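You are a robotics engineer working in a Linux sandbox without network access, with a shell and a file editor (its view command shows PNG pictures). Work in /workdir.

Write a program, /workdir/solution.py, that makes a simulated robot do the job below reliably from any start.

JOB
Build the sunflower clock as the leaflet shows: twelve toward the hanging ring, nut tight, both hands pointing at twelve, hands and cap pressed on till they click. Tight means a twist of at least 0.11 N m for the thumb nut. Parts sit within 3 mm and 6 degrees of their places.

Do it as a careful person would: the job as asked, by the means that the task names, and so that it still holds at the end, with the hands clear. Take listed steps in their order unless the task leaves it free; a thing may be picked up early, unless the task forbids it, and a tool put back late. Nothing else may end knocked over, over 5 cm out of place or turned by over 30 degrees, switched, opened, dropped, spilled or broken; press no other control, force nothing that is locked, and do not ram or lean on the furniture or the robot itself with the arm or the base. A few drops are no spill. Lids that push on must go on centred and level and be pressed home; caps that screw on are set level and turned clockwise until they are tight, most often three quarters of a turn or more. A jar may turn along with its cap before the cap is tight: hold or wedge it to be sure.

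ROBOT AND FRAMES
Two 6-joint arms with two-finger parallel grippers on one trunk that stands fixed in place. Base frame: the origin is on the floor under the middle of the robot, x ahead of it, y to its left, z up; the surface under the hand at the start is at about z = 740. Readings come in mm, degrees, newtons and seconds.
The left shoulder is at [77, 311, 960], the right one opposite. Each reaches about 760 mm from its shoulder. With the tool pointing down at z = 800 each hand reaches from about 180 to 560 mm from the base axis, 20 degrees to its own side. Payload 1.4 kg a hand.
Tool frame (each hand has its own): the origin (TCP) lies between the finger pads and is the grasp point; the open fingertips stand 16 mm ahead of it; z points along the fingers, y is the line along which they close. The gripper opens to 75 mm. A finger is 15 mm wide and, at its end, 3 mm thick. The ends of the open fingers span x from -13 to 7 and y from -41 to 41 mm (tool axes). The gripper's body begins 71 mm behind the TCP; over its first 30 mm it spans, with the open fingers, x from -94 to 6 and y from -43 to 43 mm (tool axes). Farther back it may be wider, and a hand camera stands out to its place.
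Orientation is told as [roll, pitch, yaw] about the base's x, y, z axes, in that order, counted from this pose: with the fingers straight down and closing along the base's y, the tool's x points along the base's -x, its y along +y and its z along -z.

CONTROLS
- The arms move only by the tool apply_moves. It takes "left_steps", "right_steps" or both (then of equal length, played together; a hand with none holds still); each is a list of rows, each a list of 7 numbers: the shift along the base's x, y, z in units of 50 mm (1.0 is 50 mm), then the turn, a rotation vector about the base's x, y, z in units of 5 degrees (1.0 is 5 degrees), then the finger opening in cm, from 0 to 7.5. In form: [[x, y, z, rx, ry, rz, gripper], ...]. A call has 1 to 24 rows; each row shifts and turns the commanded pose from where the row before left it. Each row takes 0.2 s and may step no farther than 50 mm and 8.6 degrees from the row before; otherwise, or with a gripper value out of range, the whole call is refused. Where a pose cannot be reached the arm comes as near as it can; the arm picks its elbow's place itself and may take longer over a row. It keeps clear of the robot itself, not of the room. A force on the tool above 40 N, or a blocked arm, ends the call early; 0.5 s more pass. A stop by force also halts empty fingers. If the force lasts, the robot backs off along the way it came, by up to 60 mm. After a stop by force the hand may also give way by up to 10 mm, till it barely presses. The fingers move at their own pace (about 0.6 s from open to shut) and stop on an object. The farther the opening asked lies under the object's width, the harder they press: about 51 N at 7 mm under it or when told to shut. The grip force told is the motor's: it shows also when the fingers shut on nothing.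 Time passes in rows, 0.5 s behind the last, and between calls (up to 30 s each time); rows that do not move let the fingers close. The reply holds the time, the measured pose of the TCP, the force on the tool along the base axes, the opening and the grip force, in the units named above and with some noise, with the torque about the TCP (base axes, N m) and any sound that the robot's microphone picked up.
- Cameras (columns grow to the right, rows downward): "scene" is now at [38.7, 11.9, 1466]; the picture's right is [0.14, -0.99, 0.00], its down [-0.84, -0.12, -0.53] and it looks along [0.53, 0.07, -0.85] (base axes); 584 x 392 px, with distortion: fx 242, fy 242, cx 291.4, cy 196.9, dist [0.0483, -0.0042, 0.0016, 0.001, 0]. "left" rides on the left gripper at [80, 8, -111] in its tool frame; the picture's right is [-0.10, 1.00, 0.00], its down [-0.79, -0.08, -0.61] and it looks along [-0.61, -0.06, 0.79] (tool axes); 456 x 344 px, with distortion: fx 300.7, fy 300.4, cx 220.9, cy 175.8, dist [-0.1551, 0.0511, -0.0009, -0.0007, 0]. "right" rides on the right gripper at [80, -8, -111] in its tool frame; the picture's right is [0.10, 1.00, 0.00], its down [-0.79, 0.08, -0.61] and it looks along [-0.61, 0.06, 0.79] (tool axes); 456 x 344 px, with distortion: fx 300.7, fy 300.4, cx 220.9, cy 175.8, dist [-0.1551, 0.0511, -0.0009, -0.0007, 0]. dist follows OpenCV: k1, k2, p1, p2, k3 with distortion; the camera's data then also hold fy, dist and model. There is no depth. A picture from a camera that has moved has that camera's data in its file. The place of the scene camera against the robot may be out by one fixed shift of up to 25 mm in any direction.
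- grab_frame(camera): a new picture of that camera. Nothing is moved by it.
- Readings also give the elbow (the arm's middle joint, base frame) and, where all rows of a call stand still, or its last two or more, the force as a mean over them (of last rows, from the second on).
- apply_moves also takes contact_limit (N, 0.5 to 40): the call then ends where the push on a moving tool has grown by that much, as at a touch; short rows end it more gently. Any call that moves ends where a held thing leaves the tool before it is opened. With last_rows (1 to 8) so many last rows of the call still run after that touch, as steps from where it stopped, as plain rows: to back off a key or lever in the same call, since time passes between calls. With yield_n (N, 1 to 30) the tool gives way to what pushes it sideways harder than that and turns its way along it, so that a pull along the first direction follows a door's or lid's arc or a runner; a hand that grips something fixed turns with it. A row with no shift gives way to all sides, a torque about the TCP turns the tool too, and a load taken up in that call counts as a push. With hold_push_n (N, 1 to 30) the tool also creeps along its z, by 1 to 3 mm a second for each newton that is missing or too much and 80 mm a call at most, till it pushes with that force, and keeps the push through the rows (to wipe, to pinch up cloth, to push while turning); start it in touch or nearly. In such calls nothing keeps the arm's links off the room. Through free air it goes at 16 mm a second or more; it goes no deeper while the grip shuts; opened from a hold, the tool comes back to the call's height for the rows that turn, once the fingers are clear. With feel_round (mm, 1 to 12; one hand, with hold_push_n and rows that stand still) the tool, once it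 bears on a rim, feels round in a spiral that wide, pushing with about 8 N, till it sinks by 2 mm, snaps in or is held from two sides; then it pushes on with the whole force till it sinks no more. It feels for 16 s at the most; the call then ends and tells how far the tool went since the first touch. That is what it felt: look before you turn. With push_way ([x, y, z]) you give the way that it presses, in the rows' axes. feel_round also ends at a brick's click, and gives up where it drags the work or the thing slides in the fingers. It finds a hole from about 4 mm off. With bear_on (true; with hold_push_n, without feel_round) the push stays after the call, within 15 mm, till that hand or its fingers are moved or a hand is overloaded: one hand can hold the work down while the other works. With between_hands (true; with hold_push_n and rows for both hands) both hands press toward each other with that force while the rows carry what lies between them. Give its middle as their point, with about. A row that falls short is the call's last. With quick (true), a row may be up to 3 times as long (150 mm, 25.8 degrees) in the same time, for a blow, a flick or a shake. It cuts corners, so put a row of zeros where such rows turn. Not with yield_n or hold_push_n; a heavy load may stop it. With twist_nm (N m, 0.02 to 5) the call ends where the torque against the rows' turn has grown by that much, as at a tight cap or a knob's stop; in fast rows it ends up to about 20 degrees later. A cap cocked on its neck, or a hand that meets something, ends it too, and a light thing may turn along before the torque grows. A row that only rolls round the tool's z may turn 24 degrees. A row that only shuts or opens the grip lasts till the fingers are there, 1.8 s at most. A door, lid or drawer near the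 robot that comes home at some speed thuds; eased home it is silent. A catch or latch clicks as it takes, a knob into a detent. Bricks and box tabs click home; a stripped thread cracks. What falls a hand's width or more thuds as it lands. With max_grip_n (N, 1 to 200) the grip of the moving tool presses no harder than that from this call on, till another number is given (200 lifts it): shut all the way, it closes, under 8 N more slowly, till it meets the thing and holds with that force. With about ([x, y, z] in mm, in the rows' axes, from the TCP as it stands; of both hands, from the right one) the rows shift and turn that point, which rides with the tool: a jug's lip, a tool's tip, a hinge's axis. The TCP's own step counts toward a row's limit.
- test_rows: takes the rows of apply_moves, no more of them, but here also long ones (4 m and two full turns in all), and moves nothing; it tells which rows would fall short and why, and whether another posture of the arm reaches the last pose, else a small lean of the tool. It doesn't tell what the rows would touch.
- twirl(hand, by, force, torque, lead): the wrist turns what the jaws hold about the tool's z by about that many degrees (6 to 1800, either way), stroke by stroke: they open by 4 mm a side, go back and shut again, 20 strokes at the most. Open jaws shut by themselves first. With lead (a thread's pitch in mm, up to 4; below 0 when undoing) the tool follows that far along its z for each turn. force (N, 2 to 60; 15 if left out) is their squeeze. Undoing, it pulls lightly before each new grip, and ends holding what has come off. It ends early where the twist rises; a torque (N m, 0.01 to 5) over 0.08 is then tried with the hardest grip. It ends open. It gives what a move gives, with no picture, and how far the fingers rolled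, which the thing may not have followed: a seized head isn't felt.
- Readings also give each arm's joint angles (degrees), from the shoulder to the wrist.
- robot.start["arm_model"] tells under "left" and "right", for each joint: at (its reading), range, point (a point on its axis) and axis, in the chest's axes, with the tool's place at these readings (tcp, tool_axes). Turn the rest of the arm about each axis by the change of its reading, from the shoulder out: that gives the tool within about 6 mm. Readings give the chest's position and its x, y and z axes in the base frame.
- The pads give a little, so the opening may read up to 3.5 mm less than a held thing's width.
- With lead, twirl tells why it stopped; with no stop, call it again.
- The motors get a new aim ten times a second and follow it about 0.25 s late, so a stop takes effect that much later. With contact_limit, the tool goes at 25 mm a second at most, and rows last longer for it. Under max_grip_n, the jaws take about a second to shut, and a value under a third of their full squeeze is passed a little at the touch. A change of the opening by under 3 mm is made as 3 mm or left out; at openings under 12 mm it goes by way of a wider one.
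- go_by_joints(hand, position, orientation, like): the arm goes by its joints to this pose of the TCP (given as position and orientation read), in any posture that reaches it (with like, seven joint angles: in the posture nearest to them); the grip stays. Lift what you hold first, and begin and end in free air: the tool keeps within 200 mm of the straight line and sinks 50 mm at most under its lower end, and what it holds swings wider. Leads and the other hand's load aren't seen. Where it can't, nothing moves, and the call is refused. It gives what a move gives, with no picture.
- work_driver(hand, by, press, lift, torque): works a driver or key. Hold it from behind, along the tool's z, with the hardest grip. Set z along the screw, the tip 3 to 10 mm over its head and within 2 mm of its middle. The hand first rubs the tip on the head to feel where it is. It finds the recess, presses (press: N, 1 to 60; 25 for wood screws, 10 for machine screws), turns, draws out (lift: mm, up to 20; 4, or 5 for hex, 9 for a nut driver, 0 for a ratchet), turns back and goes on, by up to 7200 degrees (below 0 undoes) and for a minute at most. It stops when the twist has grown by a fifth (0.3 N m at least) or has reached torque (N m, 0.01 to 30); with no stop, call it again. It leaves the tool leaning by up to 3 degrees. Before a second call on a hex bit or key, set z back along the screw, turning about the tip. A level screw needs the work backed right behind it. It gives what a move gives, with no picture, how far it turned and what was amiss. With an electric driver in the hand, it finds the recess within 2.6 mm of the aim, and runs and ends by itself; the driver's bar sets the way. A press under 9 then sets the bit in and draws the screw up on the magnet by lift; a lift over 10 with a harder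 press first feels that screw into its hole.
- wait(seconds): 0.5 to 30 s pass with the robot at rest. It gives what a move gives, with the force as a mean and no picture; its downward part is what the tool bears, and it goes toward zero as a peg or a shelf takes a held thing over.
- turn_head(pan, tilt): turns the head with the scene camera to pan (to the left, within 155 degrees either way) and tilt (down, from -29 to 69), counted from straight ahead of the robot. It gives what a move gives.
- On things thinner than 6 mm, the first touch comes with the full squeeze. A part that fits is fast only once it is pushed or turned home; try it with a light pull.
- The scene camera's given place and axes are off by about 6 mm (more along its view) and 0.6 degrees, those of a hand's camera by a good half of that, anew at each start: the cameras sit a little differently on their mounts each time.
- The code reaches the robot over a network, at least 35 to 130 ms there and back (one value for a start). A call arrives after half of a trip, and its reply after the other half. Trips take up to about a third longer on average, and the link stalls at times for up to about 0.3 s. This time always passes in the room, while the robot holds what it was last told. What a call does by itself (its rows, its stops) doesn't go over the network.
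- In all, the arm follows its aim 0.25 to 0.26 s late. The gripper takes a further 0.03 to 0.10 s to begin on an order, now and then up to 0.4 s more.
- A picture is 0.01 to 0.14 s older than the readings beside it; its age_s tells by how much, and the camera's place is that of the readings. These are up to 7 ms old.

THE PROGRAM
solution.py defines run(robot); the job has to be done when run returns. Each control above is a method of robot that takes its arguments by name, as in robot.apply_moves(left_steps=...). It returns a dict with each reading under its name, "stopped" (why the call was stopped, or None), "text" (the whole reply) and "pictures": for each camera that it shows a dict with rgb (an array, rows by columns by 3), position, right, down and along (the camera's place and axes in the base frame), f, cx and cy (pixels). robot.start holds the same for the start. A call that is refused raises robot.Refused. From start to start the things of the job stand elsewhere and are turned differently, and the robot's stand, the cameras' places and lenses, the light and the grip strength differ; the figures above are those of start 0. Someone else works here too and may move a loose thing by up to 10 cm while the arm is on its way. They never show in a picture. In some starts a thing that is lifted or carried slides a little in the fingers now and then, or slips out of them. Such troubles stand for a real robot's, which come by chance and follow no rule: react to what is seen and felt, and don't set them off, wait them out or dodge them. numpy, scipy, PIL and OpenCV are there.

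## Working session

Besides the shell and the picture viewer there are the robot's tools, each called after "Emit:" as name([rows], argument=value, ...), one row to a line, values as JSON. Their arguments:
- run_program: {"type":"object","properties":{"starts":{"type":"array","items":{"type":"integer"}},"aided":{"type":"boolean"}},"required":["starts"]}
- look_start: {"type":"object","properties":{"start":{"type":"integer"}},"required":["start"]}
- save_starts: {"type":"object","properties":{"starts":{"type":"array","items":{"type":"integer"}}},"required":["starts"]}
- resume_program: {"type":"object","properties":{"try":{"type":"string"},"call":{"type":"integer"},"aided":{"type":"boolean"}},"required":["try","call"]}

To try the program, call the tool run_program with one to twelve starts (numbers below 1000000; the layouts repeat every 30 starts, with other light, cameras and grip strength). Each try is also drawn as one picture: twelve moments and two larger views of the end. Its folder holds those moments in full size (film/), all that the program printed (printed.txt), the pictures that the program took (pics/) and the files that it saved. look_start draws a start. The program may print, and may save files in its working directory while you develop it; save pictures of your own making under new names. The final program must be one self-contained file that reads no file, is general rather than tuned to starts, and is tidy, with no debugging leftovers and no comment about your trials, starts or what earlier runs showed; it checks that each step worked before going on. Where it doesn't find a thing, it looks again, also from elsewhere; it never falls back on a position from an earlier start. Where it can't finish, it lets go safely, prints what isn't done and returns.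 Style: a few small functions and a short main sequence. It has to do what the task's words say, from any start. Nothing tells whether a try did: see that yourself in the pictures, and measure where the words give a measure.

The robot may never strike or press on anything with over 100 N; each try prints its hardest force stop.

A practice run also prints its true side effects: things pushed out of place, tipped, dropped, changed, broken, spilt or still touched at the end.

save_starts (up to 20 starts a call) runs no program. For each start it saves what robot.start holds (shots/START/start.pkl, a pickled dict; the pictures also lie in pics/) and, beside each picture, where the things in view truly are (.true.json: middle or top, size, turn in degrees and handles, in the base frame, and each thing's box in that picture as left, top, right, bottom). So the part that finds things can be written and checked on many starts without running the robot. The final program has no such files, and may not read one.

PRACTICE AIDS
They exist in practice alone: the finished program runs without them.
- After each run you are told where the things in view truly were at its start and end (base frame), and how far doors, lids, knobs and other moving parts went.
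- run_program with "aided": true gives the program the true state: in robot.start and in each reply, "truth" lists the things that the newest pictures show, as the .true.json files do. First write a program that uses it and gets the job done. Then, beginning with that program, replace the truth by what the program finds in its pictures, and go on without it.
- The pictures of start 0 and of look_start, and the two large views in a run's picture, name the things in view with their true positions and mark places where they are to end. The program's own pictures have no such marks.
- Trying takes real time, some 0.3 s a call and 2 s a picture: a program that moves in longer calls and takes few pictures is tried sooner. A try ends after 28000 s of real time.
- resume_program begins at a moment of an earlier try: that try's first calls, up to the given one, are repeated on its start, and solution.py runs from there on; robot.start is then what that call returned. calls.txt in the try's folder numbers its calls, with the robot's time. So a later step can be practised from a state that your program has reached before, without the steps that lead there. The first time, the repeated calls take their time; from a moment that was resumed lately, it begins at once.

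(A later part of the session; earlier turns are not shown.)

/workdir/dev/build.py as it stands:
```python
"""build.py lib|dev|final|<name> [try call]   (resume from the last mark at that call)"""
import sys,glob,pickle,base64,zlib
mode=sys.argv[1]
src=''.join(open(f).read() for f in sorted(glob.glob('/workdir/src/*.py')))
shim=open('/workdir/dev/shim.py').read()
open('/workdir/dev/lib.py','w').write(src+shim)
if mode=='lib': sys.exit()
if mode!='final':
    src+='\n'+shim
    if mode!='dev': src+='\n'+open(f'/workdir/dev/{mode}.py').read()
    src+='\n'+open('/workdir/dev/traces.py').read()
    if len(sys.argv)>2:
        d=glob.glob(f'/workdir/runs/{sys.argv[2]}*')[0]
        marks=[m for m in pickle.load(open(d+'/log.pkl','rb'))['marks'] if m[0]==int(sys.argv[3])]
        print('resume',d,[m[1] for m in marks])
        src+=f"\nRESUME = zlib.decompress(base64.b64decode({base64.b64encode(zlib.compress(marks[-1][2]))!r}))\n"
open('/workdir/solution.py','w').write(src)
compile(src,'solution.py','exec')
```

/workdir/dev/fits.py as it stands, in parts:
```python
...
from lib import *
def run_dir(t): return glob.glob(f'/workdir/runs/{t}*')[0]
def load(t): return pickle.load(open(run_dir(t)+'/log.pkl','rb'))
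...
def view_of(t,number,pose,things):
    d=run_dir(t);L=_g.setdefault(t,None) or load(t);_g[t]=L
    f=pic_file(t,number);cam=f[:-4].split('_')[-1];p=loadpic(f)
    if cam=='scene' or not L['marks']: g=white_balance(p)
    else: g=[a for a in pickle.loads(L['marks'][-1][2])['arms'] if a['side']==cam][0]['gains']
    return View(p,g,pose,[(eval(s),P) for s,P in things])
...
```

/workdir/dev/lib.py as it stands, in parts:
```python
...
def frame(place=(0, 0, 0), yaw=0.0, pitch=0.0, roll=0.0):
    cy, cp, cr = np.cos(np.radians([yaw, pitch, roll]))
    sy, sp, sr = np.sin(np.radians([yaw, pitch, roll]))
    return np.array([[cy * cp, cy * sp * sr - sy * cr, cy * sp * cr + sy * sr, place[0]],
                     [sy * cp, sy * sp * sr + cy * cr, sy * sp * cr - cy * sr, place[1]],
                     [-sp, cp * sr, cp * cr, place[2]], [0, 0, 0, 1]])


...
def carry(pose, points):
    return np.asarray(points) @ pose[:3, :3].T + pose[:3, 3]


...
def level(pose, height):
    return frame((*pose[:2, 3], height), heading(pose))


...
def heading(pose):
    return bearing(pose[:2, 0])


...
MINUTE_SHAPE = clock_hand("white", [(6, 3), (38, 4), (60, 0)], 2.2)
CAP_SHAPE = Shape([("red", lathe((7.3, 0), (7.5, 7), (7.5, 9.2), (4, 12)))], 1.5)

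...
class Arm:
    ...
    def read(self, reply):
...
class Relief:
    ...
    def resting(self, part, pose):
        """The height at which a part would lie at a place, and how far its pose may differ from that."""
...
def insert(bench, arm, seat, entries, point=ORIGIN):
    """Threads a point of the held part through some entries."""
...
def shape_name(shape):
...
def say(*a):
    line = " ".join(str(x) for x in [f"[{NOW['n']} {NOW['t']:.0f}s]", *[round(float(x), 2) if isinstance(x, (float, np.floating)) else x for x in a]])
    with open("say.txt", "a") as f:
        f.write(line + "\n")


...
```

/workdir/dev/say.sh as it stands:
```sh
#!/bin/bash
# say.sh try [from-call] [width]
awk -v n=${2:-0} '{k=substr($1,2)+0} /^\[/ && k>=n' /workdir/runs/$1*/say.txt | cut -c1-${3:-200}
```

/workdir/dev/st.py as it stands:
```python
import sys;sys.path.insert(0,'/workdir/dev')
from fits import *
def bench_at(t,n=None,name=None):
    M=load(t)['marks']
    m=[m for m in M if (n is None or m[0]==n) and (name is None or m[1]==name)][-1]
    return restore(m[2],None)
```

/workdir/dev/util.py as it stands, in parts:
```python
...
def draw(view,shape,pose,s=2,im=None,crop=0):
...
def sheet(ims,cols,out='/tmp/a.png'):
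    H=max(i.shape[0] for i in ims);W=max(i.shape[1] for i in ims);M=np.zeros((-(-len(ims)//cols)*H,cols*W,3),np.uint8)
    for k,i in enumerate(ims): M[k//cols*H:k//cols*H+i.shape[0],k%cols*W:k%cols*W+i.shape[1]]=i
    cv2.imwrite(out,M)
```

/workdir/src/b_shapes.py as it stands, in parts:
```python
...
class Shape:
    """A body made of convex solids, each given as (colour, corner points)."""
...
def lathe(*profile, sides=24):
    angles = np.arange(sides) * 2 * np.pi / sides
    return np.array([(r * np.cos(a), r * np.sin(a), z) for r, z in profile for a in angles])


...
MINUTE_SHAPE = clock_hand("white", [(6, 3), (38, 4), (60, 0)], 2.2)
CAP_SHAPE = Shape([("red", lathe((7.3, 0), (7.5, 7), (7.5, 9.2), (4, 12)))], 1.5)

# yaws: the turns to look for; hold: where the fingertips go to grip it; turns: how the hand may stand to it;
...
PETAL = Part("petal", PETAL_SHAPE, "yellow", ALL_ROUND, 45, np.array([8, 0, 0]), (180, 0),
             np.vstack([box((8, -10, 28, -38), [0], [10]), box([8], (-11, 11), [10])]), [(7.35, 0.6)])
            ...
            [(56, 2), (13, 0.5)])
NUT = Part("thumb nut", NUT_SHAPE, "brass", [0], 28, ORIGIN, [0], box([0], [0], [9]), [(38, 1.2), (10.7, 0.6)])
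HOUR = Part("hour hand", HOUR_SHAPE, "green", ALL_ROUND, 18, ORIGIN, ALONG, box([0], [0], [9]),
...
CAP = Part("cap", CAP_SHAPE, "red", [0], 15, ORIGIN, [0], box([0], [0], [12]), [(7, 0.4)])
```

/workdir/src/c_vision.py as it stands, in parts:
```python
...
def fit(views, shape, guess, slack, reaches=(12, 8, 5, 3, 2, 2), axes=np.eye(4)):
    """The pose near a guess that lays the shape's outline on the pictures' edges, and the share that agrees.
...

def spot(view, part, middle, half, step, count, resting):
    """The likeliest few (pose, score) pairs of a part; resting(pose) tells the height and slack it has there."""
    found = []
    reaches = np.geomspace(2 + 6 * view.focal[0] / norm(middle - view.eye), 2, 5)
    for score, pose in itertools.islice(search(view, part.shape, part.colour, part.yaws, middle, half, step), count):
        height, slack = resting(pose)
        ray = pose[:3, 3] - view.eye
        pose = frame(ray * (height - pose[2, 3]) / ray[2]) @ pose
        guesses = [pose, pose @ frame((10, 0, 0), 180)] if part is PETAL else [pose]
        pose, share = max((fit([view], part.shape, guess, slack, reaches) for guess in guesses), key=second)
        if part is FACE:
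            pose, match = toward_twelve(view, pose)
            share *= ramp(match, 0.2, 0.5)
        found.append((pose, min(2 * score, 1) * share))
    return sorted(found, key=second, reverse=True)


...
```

Emit:
run_program(starts=[1,4,21,29], aided=true)

```text
start 1: the program ran to its end; ended at 62 s after 45 calls; force stops 0; side effects: none; picture: runs/031_start1/film.png
truly, at the start (base frame, mm): clock back middle [567.0, 105.0, 794.0], turned -90.0 degrees; wooden petal middle [346.0, 299.0, 750.0], turned -13.0 degrees; wooden petal middle [477.0, 394.0, 754.0], turned 88.0 degrees; wooden petal middle [585.0, 329.0, 754.0], turned 90.0 degrees; wooden petal middle [660.0, 329.0, 754.0], turned 90.0 degrees; wooden petal middle [285.0, 14.0, 745.0], turned 73.0 degrees; wooden petal middle [510.0, -119.0, 754.0], turned -90.0 degrees; wooden petal middle [585.0, 454.0, 754.0], turned 90.0 degrees; wooden petal middle [679.0, 492.0, 754.0], turned 7.0 degrees; seed face middle [630.0, -135.0, 758.0], turned -90.0 degrees; thumb nut middle [512.0, 515.0, 753.0], turned 32.0 degrees; hour hand middle [461.0, -230.0, 753.0], turned -90.0 degrees; minute hand middle [581.0, -255.0, 753.0], turned -90.0 degrees; end cap middle [370.0, 435.0, 747.0], turned -92.0 degrees; coffee bean beaker middle [340.0, -650.0, 920.0], turned 90.0 degrees; sponge middle [485.0, -555.0, 896.0]
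truly, at the end (base frame, mm): clock back middle [567.0, 105.0, 794.0], turned -90.0 degrees; wooden petal middle [346.0, 299.0, 750.0], turned -13.0 degrees; wooden petal middle [477.0, 394.0, 754.0], turned 88.0 degrees; wooden petal middle [585.0, 329.0, 754.0], turned 90.0 degrees; wooden petal middle [660.0, 329.0, 754.0], turned 90.0 degrees; wooden petal middle [285.0, 14.0, 745.0], turned 73.0 degrees; wooden petal middle [510.0, -119.0, 754.0], turned -90.0 degrees; wooden petal middle [585.0, 454.0, 754.0], turned 90.0 degrees; wooden petal middle [679.0, 492.0, 754.0], turned 7.0 degrees; seed face middle [630.0, -135.0, 758.0], turned -90.0 degrees; hour hand middle [461.0, -230.0, 753.0], turned -90.0 degrees; minute hand middle [581.0, -255.0, 753.0], turned -90.0 degrees; end cap middle [370.0, 435.0, 747.0], turned -92.0 degrees; coffee bean beaker middle [340.0, -650.0, 920.0], turned 90.0 degrees; sponge middle [485.0, -555.0, 896.0]; sunflower clock parts board middle [555.0, 105.0, 744.0], turned -90.0 degrees
begin 20:05:26 5561 2
end 20:06:05
calls 45 sim 61.7 real 49 cpu 7

start 4: the program ran to its end; ended at 67 s after 47 calls; force stops 0; side effects: none; picture: runs/031_start4/film.png
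truly, at the start (base frame, mm): clock back middle [567.0, 105.0, 794.0], turned -90.0 degrees; wooden petal middle [453.0, 361.0, 754.0], turned -146.0 degrees; wooden petal middle [239.0, 183.0, 745.0], turned -136.0 degrees; wooden petal middle [585.0, 329.0, 754.0], turned 90.0 degrees; wooden petal middle [660.0, 329.0, 754.0], turned 90.0 degrees; wooden petal middle [360.0, -45.0, 751.0], turned -160.0 degrees; wooden petal middle [442.0, -127.0, 754.0], turned 174.0 degrees; wooden petal middle [728.0, 454.0, 753.0], turned 95.0 degrees; wooden petal middle [601.0, 463.0, 754.0], turned 56.0 degrees; seed face middle [615.0, -130.0, 758.0], turned 42.0 degrees; thumb nut middle [494.0, 469.0, 753.0], turned 114.0 degrees; hour hand middle [461.0, -230.0, 753.0], turned -90.0 degrees; end cap middle [441.0, 559.0, 747.0], turned 167.0 degrees; sunflower clock parts board middle [555.0, 105.0, 744.0], turned -90.0 degrees
truly, at the end (base frame, mm): clock back middle [567.0, 105.0, 794.0], turned -90.0 degrees; wooden petal middle [453.0, 361.0, 754.0], turned -146.0 degrees; wooden petal middle [239.0, 183.0, 745.0], turned -136.0 degrees; wooden petal middle [585.0, 329.0, 754.0], turned 90.0 degrees; wooden petal middle [660.0, 329.0, 754.0], turned 90.0 degrees; wooden petal middle [360.0, -45.0, 751.0], turned -160.0 degrees; wooden petal middle [442.0, -127.0, 754.0], turned 174.0 degrees; wooden petal middle [728.0, 454.0, 753.0], turned 95.0 degrees; wooden petal middle [601.0, 463.0, 754.0], turned 56.0 degrees; seed face middle [615.0, -130.0, 758.0], turned 42.0 degrees; thumb nut middle [494.0, 469.0, 753.0], turned 114.0 degrees; hour hand middle [461.0, -230.0, 753.0], turned -90.0 degrees; minute hand middle [581.0, -255.0, 753.0], turned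 -90.0 degrees; end cap middle [441.0, 559.0, 747.0], turned 167.0 degrees; coffee bean beaker middle [340.0, -650.0, 920.0], turned 90.0 degrees; sponge middle [485.0, -555.0, 896.0]
begin 20:05:26 5557 2
end 20:06:08
calls 47 sim 67.1 real 53 cpu 7

start 21: the program ran to its end; ended at 64 s after 45 calls; force stops 0; side effects: none; picture: runs/031_start21/film.png
truly, at the start (base frame, mm): clock back middle [567.0, 105.0, 794.0], turned -90.0 degrees; wooden petal middle [290.0, 309.0, 745.0], turned -19.0 degrees; wooden petal middle [495.0, 304.0, 754.0], turned -147.0 degrees; wooden petal middle [585.0, 329.0, 754.0], turned 90.0 degrees; wooden petal middle [660.0, 329.0, 754.0], turned 90.0 degrees; wooden petal middle [360.0, -86.0, 751.0], turned -142.0 degrees; wooden petal middle [474.0, -310.0, 754.0], turned 1.0 degrees; wooden petal middle [560.0, 501.0, 754.0], turned 1.0 degrees; wooden petal middle [674.0, 521.0, 754.0], turned 114.0 degrees; seed face middle [630.0, -116.0, 758.0], turned 0.0 degrees; thumb nut middle [517.0, 435.0, 753.0], turned 106.0 degrees; hour hand middle [461.0, -230.0, 753.0], turned -90.0 degrees; minute hand middle [581.0, -255.0, 753.0], turned -90.0 degrees; end cap middle [444.0, 550.0, 746.0], turned -27.0 degrees; sponge middle [485.0, -555.0, 896.0]; sunflower clock parts board middle [555.0, 105.0, 744.0], turned -90.0 degrees
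truly, at the end (base frame, mm): clock back middle [567.0, 105.0, 794.0], turned -90.0 degrees; wooden petal middle [290.0, 309.0, 745.0], turned -19.0 degrees; wooden petal middle [495.0, 304.0, 754.0], turned -147.0 degrees; wooden petal middle [585.0, 329.0, 754.0], turned 90.0 degrees; wooden petal middle [660.0, 329.0, 754.0], turned 90.0 degrees; wooden petal middle [360.0, -86.0, 751.0], turned -142.0 degrees; wooden petal middle [474.0, -310.0, 754.0], turned 1.0 degrees; wooden petal middle [560.0, 501.0, 754.0], turned 1.0 degrees; wooden petal middle [674.0, 521.0, 754.0], turned 114.0 degrees; seed face middle [630.0, -116.0, 758.0], turned 0.0 degrees; thumb nut middle [517.0, 435.0, 753.0], turned 106.0 degrees; hour hand middle [461.0, -230.0, 753.0], turned -90.0 degrees; minute hand middle [581.0, -255.0, 753.0], turned -90.0 degrees; end cap middle [444.0, 550.0, 746.0], turned -27.0 degrees; coffee bean beaker middle [340.0, -650.0, 920.0], turned 90.0 degrees; sponge middle [485.0, -555.0, 896.0]
begin 20:05:26 5549 2
end 20:06:05
calls 45 sim 64.0 real 50 cpu 7

start 29: the program ran to its end; ended at 66 s after 45 calls; force stops 0; side effects: none; picture: runs/031_start29/film.png
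truly, at the start (base frame, mm): clock back middle [538.0, 82.0, 794.0], turned 1.0 degrees; wooden petal middle [236.0, 319.0, 745.0], turned 27.0 degrees; wooden petal middle [457.0, 519.0, 754.0], turned -47.0 degrees; wooden petal middle [560.0, 333.0, 754.0], turned -26.0 degrees; wooden petal middle [660.0, 329.0, 754.0], turned 90.0 degrees; wooden petal middle [278.0, -7.0, 745.0], turned -67.0 degrees; wooden petal middle [451.0, -118.0, 754.0], turned 164.0 degrees; wooden petal middle [616.0, 487.0, 754.0], turned -78.0 degrees; wooden petal middle [728.0, 498.0, 754.0], turned 158.0 degrees; seed face middle [603.0, -140.0, 758.0], turned 89.0 degrees; thumb nut middle [477.0, 410.0, 753.0], turned -11.0 degrees; hour hand middle [461.0, -230.0, 753.0], turned -90.0 degrees; minute hand middle [581.0, -255.0, 753.0], turned -90.0 degrees; end cap middle [420.0, 419.0, 755.0], turned -15.0 degrees; sunflower clock parts board middle [555.0, 105.0, 744.0], turned -90.0 degrees; sponge middle [485.0, -555.0, 896.0]
truly, at the end (base frame, mm): clock back middle [538.0, 82.0, 794.0], turned 1.0 degrees; wooden petal middle [236.0, 319.0, 745.0], turned 27.0 degrees; wooden petal middle [457.0, 519.0, 754.0], turned -47.0 degrees; wooden petal middle [560.0, 333.0, 754.0], turned -26.0 degrees; wooden petal middle [660.0, 329.0, 754.0], turned 90.0 degrees; wooden petal middle [278.0, -7.0, 745.0], turned -67.0 degrees; wooden petal middle [451.0, -118.0, 754.0], turned 164.0 degrees; wooden petal middle [616.0, 487.0, 754.0], turned -78.0 degrees; wooden petal middle [728.0, 498.0, 754.0], turned 158.0 degrees; seed face middle [603.0, -140.0, 758.0], turned 89.0 degrees; thumb nut middle [477.0, 410.0, 753.0], turned -11.0 degrees; hour hand middle [461.0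, -230.0, 753.0], turned -90.0 degrees; minute hand middle [581.0, -255.0, 753.0], turned -90.0 degrees; end cap middle [420.0, 419.0, 755.0], turned -15.0 degrees; coffee bean beaker middle [340.0, -650.0, 920.0], turned 90.0 degrees; sponge middle [485.0, -555.0, 896.0]
begin 20:05:26 5546 2
end 20:06:08
calls 45 sim 65.5 real 53 cpu 8
```

```bash
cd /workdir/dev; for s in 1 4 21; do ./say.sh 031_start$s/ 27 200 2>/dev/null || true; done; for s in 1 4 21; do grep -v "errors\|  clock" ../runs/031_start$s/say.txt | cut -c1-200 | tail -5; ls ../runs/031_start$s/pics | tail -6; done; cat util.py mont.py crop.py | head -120
```

```text
[18 21s]   mount [-2.2  2.4  0.9 -0.  -0.1 -0.1] 0.81
[36 47s] survey [ 9.2 -4.6  0. ] tray [560.2 106.5 749.    0.5] clock [555.1 106.6 774.8   0.5] face[ 632.3 -133.1  750.5    0.7] petal[347.2 301.9 741.2  -9.6] petal[683.7 499.  747.8   8.8] petal[28
[39 54s]   located cap[371.8 439.1 742.9   0.5] tilt 8.67 true [370.0, 435.0, 747.0] -92.0 tilt 90
[42 58s]   located cap[373.2 441.  739.4  -0.2] tilt 0.01 true [370.0, 435.0, 747.0] -92.0 tilt 90
[45 62s]   located cap[370.8 438.8 739.8  -0.1] tilt 0.01 true [370.0, 435.0, 747.0] -92.0 tilt 90
045_left.json
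045_left.png
048_left.json
048_left.png
052_left.json
052_left.png
[20 24s]   mount [-2.5  2.  -0.6 -0.   0.   0.1] 0.79
[38 51s] survey [-9.9 -7.4  0. ] tray [559.7 109.5 749.    0. ] clock [555.  108.5 774.4   0. ] face[ 614.7 -126.3  750.6  132.1] petal[ 237.5  185.2  739.5 -136. ] petal[ 453.4  365.5  749.5 -145.4] 
[41 59s]   located cap[442.4 565.5 739.8  -0.3] tilt 0.01 true [441.0, 559.0, 747.0] 167.0 tilt 90
[44 63s]   located cap[443.9 562.  739.7  -0.2] tilt 0.01 true [441.0, 559.0, 747.0] 167.0 tilt 90
[47 67s]   located cap[440.9 562.9 739.9  -0.4] tilt 0.02 true [441.0, 559.0, 747.0] 167.0 tilt 90
048_left.json
048_left.png
051_left.json
051_left.png
055_left.json
055_left.png
[18 22s]   mount [ 2.3  0.9 -4.9 -0.1  0.   0. ] 0.77
[36 48s] survey [-13.6  -3.5   0. ] tray [558.7  98.1 749.   -0.2] clock [553.4 106.4 778.1  -0.3] face[ 629.4 -119.1  752.2   89.4] petal[ 496.7  310.6  750.2 -147.5] petal[566.9 515.4 745.4  -1.2] p
[39 56s]   located cap[442.8 553.8 740.4  -0.3] tilt 0.01 true [444.0, 550.0, 746.0] -27.0 tilt 180
[42 60s]   located cap[444.1 550.9 741.1   0.1] tilt 0.03 true [444.0, 550.0, 746.0] -27.0 tilt 180
[45 64s]   located cap[442.6 550.5 740.7  -1. ] tilt 0.02 true [444.0, 550.0, 746.0] -27.0 tilt 180
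046_left.json
046_left.png
049_left.json
049_left.png
053_left.json
053_left.png
import sys,json,pickle,cv2,numpy as np
sys.path.insert(0,'/workdir/dev')
np.set_printoptions(precision=2,suppress=True,linewidth=170)
def loadpic(path):
    d=json.load(open(path[:-4]+'.json')); d={k:(np.array(v) if isinstance(v,list) else v) for k,v in d.items()}
    d['rgb']=cv2.imread(path)[:,:,::-1].copy(); return d

def draw(view,shape,pose,s=2,im=None,crop=0):
    import lib
    if im is None: im=cv2.resize((view.rgb[:,:,::-1]*255).astype(np.uint8),None,fx=s,fy=s,interpolation=cv2.INTER_CUBIC)
    m,c,px,n=lib.outline(view,shape,pose)
    if len(m):
        off,sure=lib.find_edges(view,c,px,n,2)
        for u,o,w in zip(px,off,sure):
            cv2.circle(im,tuple(np.int32(((u+.5)*s-.5)*16)),12,(255,0,0) if w>.2 and abs(o)<1 else (255,0,255),-1,cv2.LINE_AA,4)
    if crop:
        u=np.int32(view.project(pose[:3,3])*s);im=cv2.copyMakeBorder(im,crop,crop,crop,crop,0);u=np.clip(u,0,np.array(im.shape[1::-1])-2*crop);im=im[u[1]:u[1]+2*crop,u[0]:u[0]+2*crop]
    return im
def sheet(ims,cols,out='/tmp/a.png'):
    H=max(i.shape[0] for i in ims);W=max(i.shape[1] for i in ims);M=np.zeros((-(-len(ims)//cols)*H,cols*W,3),np.uint8)
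    for k,i in enumerate(ims): M[k//cols*H:k//cols*H+i.shape[0],k%cols*W:k%cols*W+i.shape[1]]=i
    cv2.imwrite(out,M)
import sys,cv2,numpy as np
# mont.py out cols scale [r] files...
out,cols,sc=sys.argv[1],int(sys.argv[2]),float(sys.argv[3]); fs=sys.argv[4:]
rot=fs[0]=='r'
if rot: fs=fs[1:]
ims=[]
for f in fs:
    im=cv2.imread(f)
    if rot: im=im[::-1,::-1]
    im=cv2.resize(im,None,fx=sc,fy=sc,interpolation=cv2.INTER_CUBIC if sc>=1 else cv2.INTER_AREA)
    cv2.putText(im,f.split('/')[-1][:-4],(4,14),0,0.5,(255,0,255),1); ims.append(im)
H=max(i.shape[0] for i in ims);W=max(i.shape[1] for i in ims)
rows=(len(ims)+cols-1)//cols
M=np.zeros((rows*H,cols*W,3),np.uint8)
for k,i in enumerate(ims): M[k//cols*H:k//cols*H+i.shape[0],k%cols*W:k%cols*W+i.shape[1]]=i
cv2.imwrite(out,M)
import sys,cv2,numpy as np
# crop.py out cols size  file:cx:cy:half ...   (coordinates in the 180-rotated picture)
out,cols,S=sys.argv[1],int(sys.argv[2]),int(sys.argv[3]); ims=[]
for a in sys.argv[4:]:
    f,x,y,h=a.split(':');x,y,h=int(x),int(y),int(h)
    im=cv2.imread(f)
    if 'scene' not in f: im=im[::-1,::-1]
    im=cv2.copyMakeBorder(im,h,h,h,h,0)[y:y+2*h,x:x+2*h]
    im=cv2.resize(im,(S,S),interpolation=cv2.INTER_CUBIC);cv2.putText(im,f.split('/')[-1][:-4],(4,14),0,0.5,(255,0,255),1);ims.append(im)
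while len(ims)%cols: ims.append(ims[0]*0)
cv2.imwrite(out,np.vstack([np.hstack(ims[i:i+cols]) for i in range(0,len(ims),cols)]))
```

```bash
cd /workdir/dev; cat > /tmp/f.py <<'EOF'
import sys;sys.path.insert(0,'/workdir/dev')
from st import *
ims=[]
for t in ('031_start1/','031_start4','031_start21','031_start29'):
    t=t.rstrip('/')
    import glob
    F=[f for f in load(t)['fits'] if f['shape']=='CAP_SHAPE'][-9:]
    best={}
    for f in F:
        if f['n'] not in best or f['share']>best[f['n']]['share']: best[f['n']]=f
    for f in list(best.values())[-3:]:
        v=view_of(t,*f['views'][0]);im=draw(v,CAP_SHAPE,f['pose'],6,crop=130)[::-1,::-1].copy()
        cv2.putText(im,f"{t[4:]} {f['n']} {f['share']:.2f}",(4,16),0,.55,(255,0,255),2);ims.append(im)
sheet(ims,6)
EOF
sed -i "s|def run_dir(t): return glob.glob(f'/workdir/runs/{t}\*')\[0\]|def run_dir(t): return (glob.glob(f'/workdir/runs/{t}') or glob.glob(f'/workdir/runs/{t}*'))[0]|" fits.py; grep -n "def run_dir" fits.py
sed -i "s|d=glob.glob(f'/workdir/runs/{sys.argv\[2\]}\*')\[0\]|d=(glob.glob(f'/workdir/runs/{sys.argv[2]}') or glob.glob(f'/workdir/runs/{sys.argv[2]}*'))[0]|" build.py
cat > say.sh <<'EOF'
#!/bin/bash
# say.sh try [from-call] [width] [to-call]
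d=/workdir/runs/$1; [ -d $d ] || d=$(ls -d /workdir/runs/$1* | head -1)
awk -v n=${2:-0} -v m=${4:-999999} '/^\[/{k=substr($1,2)+0} k>=n && k<=m' $d/say.txt | cut -c1-${3:-200}
EOF
python /tmp/f.py
```

```text
6:def run_dir(t): return (glob.glob(f'/workdir/runs/{t}') or glob.glob(f'/workdir/runs/{t}*'))[0]
```

View /tmp/a.png

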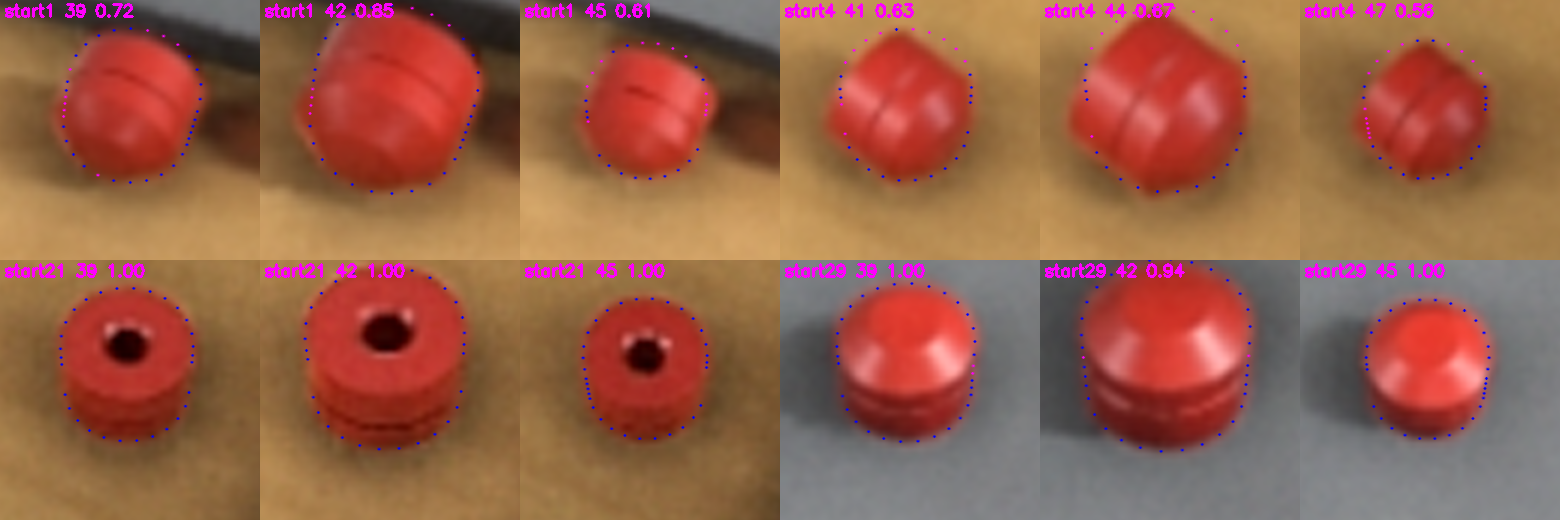

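```bash
cd /workdir && cp -r src /tmp/src_ctx4 && python - <<'EOF'
import re
def sub(path, old, new):
    s=open(path).read()
    assert s.count(old)==1, (path, old, s.count(old))
    open(path,'w').write(s.replace(old,new))
B='src/b_shapes.py'
sub(B,'''CAP_SHAPE = Shape([("red", lathe((7.3, 0), (7.5, 7), (7.5, 9.2), (4, 12)))], 1.5)
''','''CAP_SOLIDS = [("red", lathe((7.4, 0), (7.5, 9.2), (4, 12))), ("hole", lathe((2.3, -0.05), (2.3, 0.1), sides=12))]
CAP_SHAPE, CAP_SIDE_SHAPE, CAP_TOP_SHAPE = (
    Shape([(colour, carry(pose, points)) for colour, points in CAP_SOLIDS], 1.5)
    for pose in (frame(), frame((-6, 0, 7.5), pitch=90), frame((0, 0, 12), pitch=180)))
''')
sub(B,'''[(38, 1.2), (10.7, 0.6)])''','''[(38, 1.2), (11.7, 0.6)])''')
s=open(B).read()
s+='''CAP_ON_SIDE, CAP_ON_TOP = CAP._replace(shape=CAP_SIDE_SHAPE, turns=(0, 180)), CAP._replace(shape=CAP_TOP_SHAPE)
Sighting = namedtuple("Sighting", "pose score part")
'''
open(B,'w').write(s)

C='src/c_vision.py'
sub(C,'''def spot(view, part, middle, half, step, count, resting):
    """The likeliest few (pose, score) pairs of a part; resting(pose) tells the height and slack it has there."""''','''def lookalikes(part, pose):
    """The ways a part may lie that make much the same patch in a picture."""
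    if part is CAP:
        return [(CAP, pose), (CAP_ON_TOP, pose)] + [(CAP_ON_SIDE, pose @ frame(yaw=yaw)) for yaw in range(0, 360, 30)]
    return [(part, pose), (part, pose @ frame((10, 0, 0), 180))][:2 if part is PETAL else 1]


def spot(view, part, middle, half, step, count, resting):
    """The likeliest few sightings of a part; resting(pose) tells the height and slack it has there."""''')
sub(C,'''        guesses = [pose, pose @ frame((10, 0, 0), 180)] if part is PETAL else [pose]
        pose, share = max((fit([view], part.shape, guess, slack, reaches) for guess in guesses), key=second)
''','''        fits = [(*fit([view], kind.shape, guess, slack, reaches), kind) for kind, guess in lookalikes(part, pose)]
        pose, share, kind = max(fits, key=lambda one: one[1] + 0.1 * (one[2] is CAP_ON_TOP) + 0.05 * (one[2] is CAP))
''')
sub(C,'''found.append((pose, min(2 * score, 1) * share))''','''found.append(Sighting(pose, min(2 * score, 1) * share, kind))''')
EOF
cd dev; python build.py lib; cat > /tmp/f.py <<'EOF'
import sys;sys.path.insert(0,'/workdir/dev')
from st import *
ims=[]
for t in ('031_start1','031_start4','031_start21','031_start29'):
    F=[f for f in load(t)['fits'] if f['shape']=='CAP_SHAPE'][-9:]
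    best={}
    for f in F:
        if f['n'] not in best or f['share']>best[f['n']]['share']: best[f['n']]=f
    for f in list(best.values())[-3:]:
        v=view_of(t,*f['views'][0]);t0=time.time()
        fs=[(*fit([v],k.shape,g,(5,5,3,.7,.7,10),np.geomspace(10,2,5)),k) for k,g in lookalikes(CAP,level(f['pose'],f['pose'][2,3]))]
        print(t,[f'{x[1]:.2f}' for x in fs[:2]],[f'{heading(x[0]):.0f}:{x[1]:.2f}' for x in fs[2:]],round(time.time()-t0,1))
        pose,share,k=max(fs,key=lambda one: one[1] + 0.1 * (one[2] is CAP_ON_TOP) + 0.05 * (one[2] is CAP))
        im=draw(v,k.shape,pose,6,crop=130)[::-1,::-1].copy()
        cv2.putText(im,f"{t[4:]} {share:.2f} {shape_name(k.shape)[4:8]} {heading(pose):.0f}",(4,16),0,.55,(255,0,255),2);ims.append(im)
sheet(ims,6)
EOF
python /tmp/f.py
```

```text
031_start1 ['0.64', '0.42'] ['-1:0.68', '37:0.50', '61:0.59', '90:0.67', '119:0.61', '162:0.79', '178:0.95', '-141:0.69', '-115:0.88', '-94:0.83', '-55:0.62', '-22:0.62'] 0.9
031_start1 ['0.67', '0.36'] ['-1:0.75', '34:0.41', '61:0.52', '90:0.62', '122:0.57', '167:0.86', '-179:0.95', '-139:0.69', '-117:0.74', '-100:0.79', '-56:0.57', '-18:0.52'] 0.3
031_start1 ['0.61', '0.39'] ['-3:0.80', '31:0.58', '63:0.75', '90:0.81', '112:0.68', '164:0.95', '176:1.00', '-149:0.64', '-113:0.83', '-96:0.86', '-66:0.76', '-23:0.68'] 0.3
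031_start4 ['0.67', '0.43'] ['-4:0.62', '22:0.50', '67:0.63', '83:0.72', '117:0.52', '155:0.71', '175:0.79', '-155:0.64', '-107:1.00', '-100:1.00', '-64:0.56', '-24:0.74'] 0.3
031_start4 ['0.63', '0.35'] ['-2:0.55', '21:0.43', '68:0.57', '83:0.55', '123:0.50', '155:0.64', '177:0.81', '-158:0.67', '-106:1.00', '-100:1.00', '-61:0.48', '-21:0.53'] 0.3
031_start4 ['0.61', '0.44'] ['-4:0.77', '26:0.53', '67:0.70', '83:0.79', '116:0.49', '156:0.81', '175:0.79', '-154:0.67', '-106:1.00', '-100:1.00', '-55:0.65', '-27:0.77'] 0.3
031_start21 ['1.00', '1.00'] ['9:0.57', '28:0.59', '53:0.52', '91:0.69', '123:0.60', '149:0.67', '-172:0.81', '-150:0.83', '-128:0.74', '-87:0.67', '-69:0.64', '-32:0.74'] 0.3
031_start21 ['0.97', '0.88'] ['7:0.48', '30:0.62', '51:0.46', '96:0.73', '123:0.54', '142:0.55', '-175:0.64', '-150:0.81', '-129:0.64', '-87:0.52', '-66:0.54', '-35:0.66'] 0.3
031_start21 ['1.00', '1.00'] ['2:0.66', '29:0.70', '53:0.60', '91:0.70', '120:0.64', '148:0.67', '-176:0.74', '-151:0.79', '-127:0.79', '-86:0.69', '-67:0.67', '-33:0.66'] 0.3
031_start29 ['0.94', '0.68'] ['6:0.64', '21:0.64', '56:0.45', '94:0.69', '117:0.67', '153:0.60', '-175:0.83', '-158:0.86', '-120:0.67', '-89:0.69', '-57:0.66', '-25:0.46'] 0.3
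031_start29 ['0.94', '0.72'] ['8:0.68', '18:0.64', '61:0.46', '94:0.69', '119:0.57', '154:0.64', '-173:0.90', '-160:0.86', '-121:0.60', '-90:0.63', '-57:0.63', '-25:0.50'] 0.3
031_start29 ['1.00', '0.67'] ['1:0.64', '27:0.63', '62:0.70', '92:0.66', '120:0.65', '149:0.64', '-178:0.86', '-154:0.81', '-120:0.67', '-89:0.67', '-63:0.69', '-36:0.67'] 0.3
```

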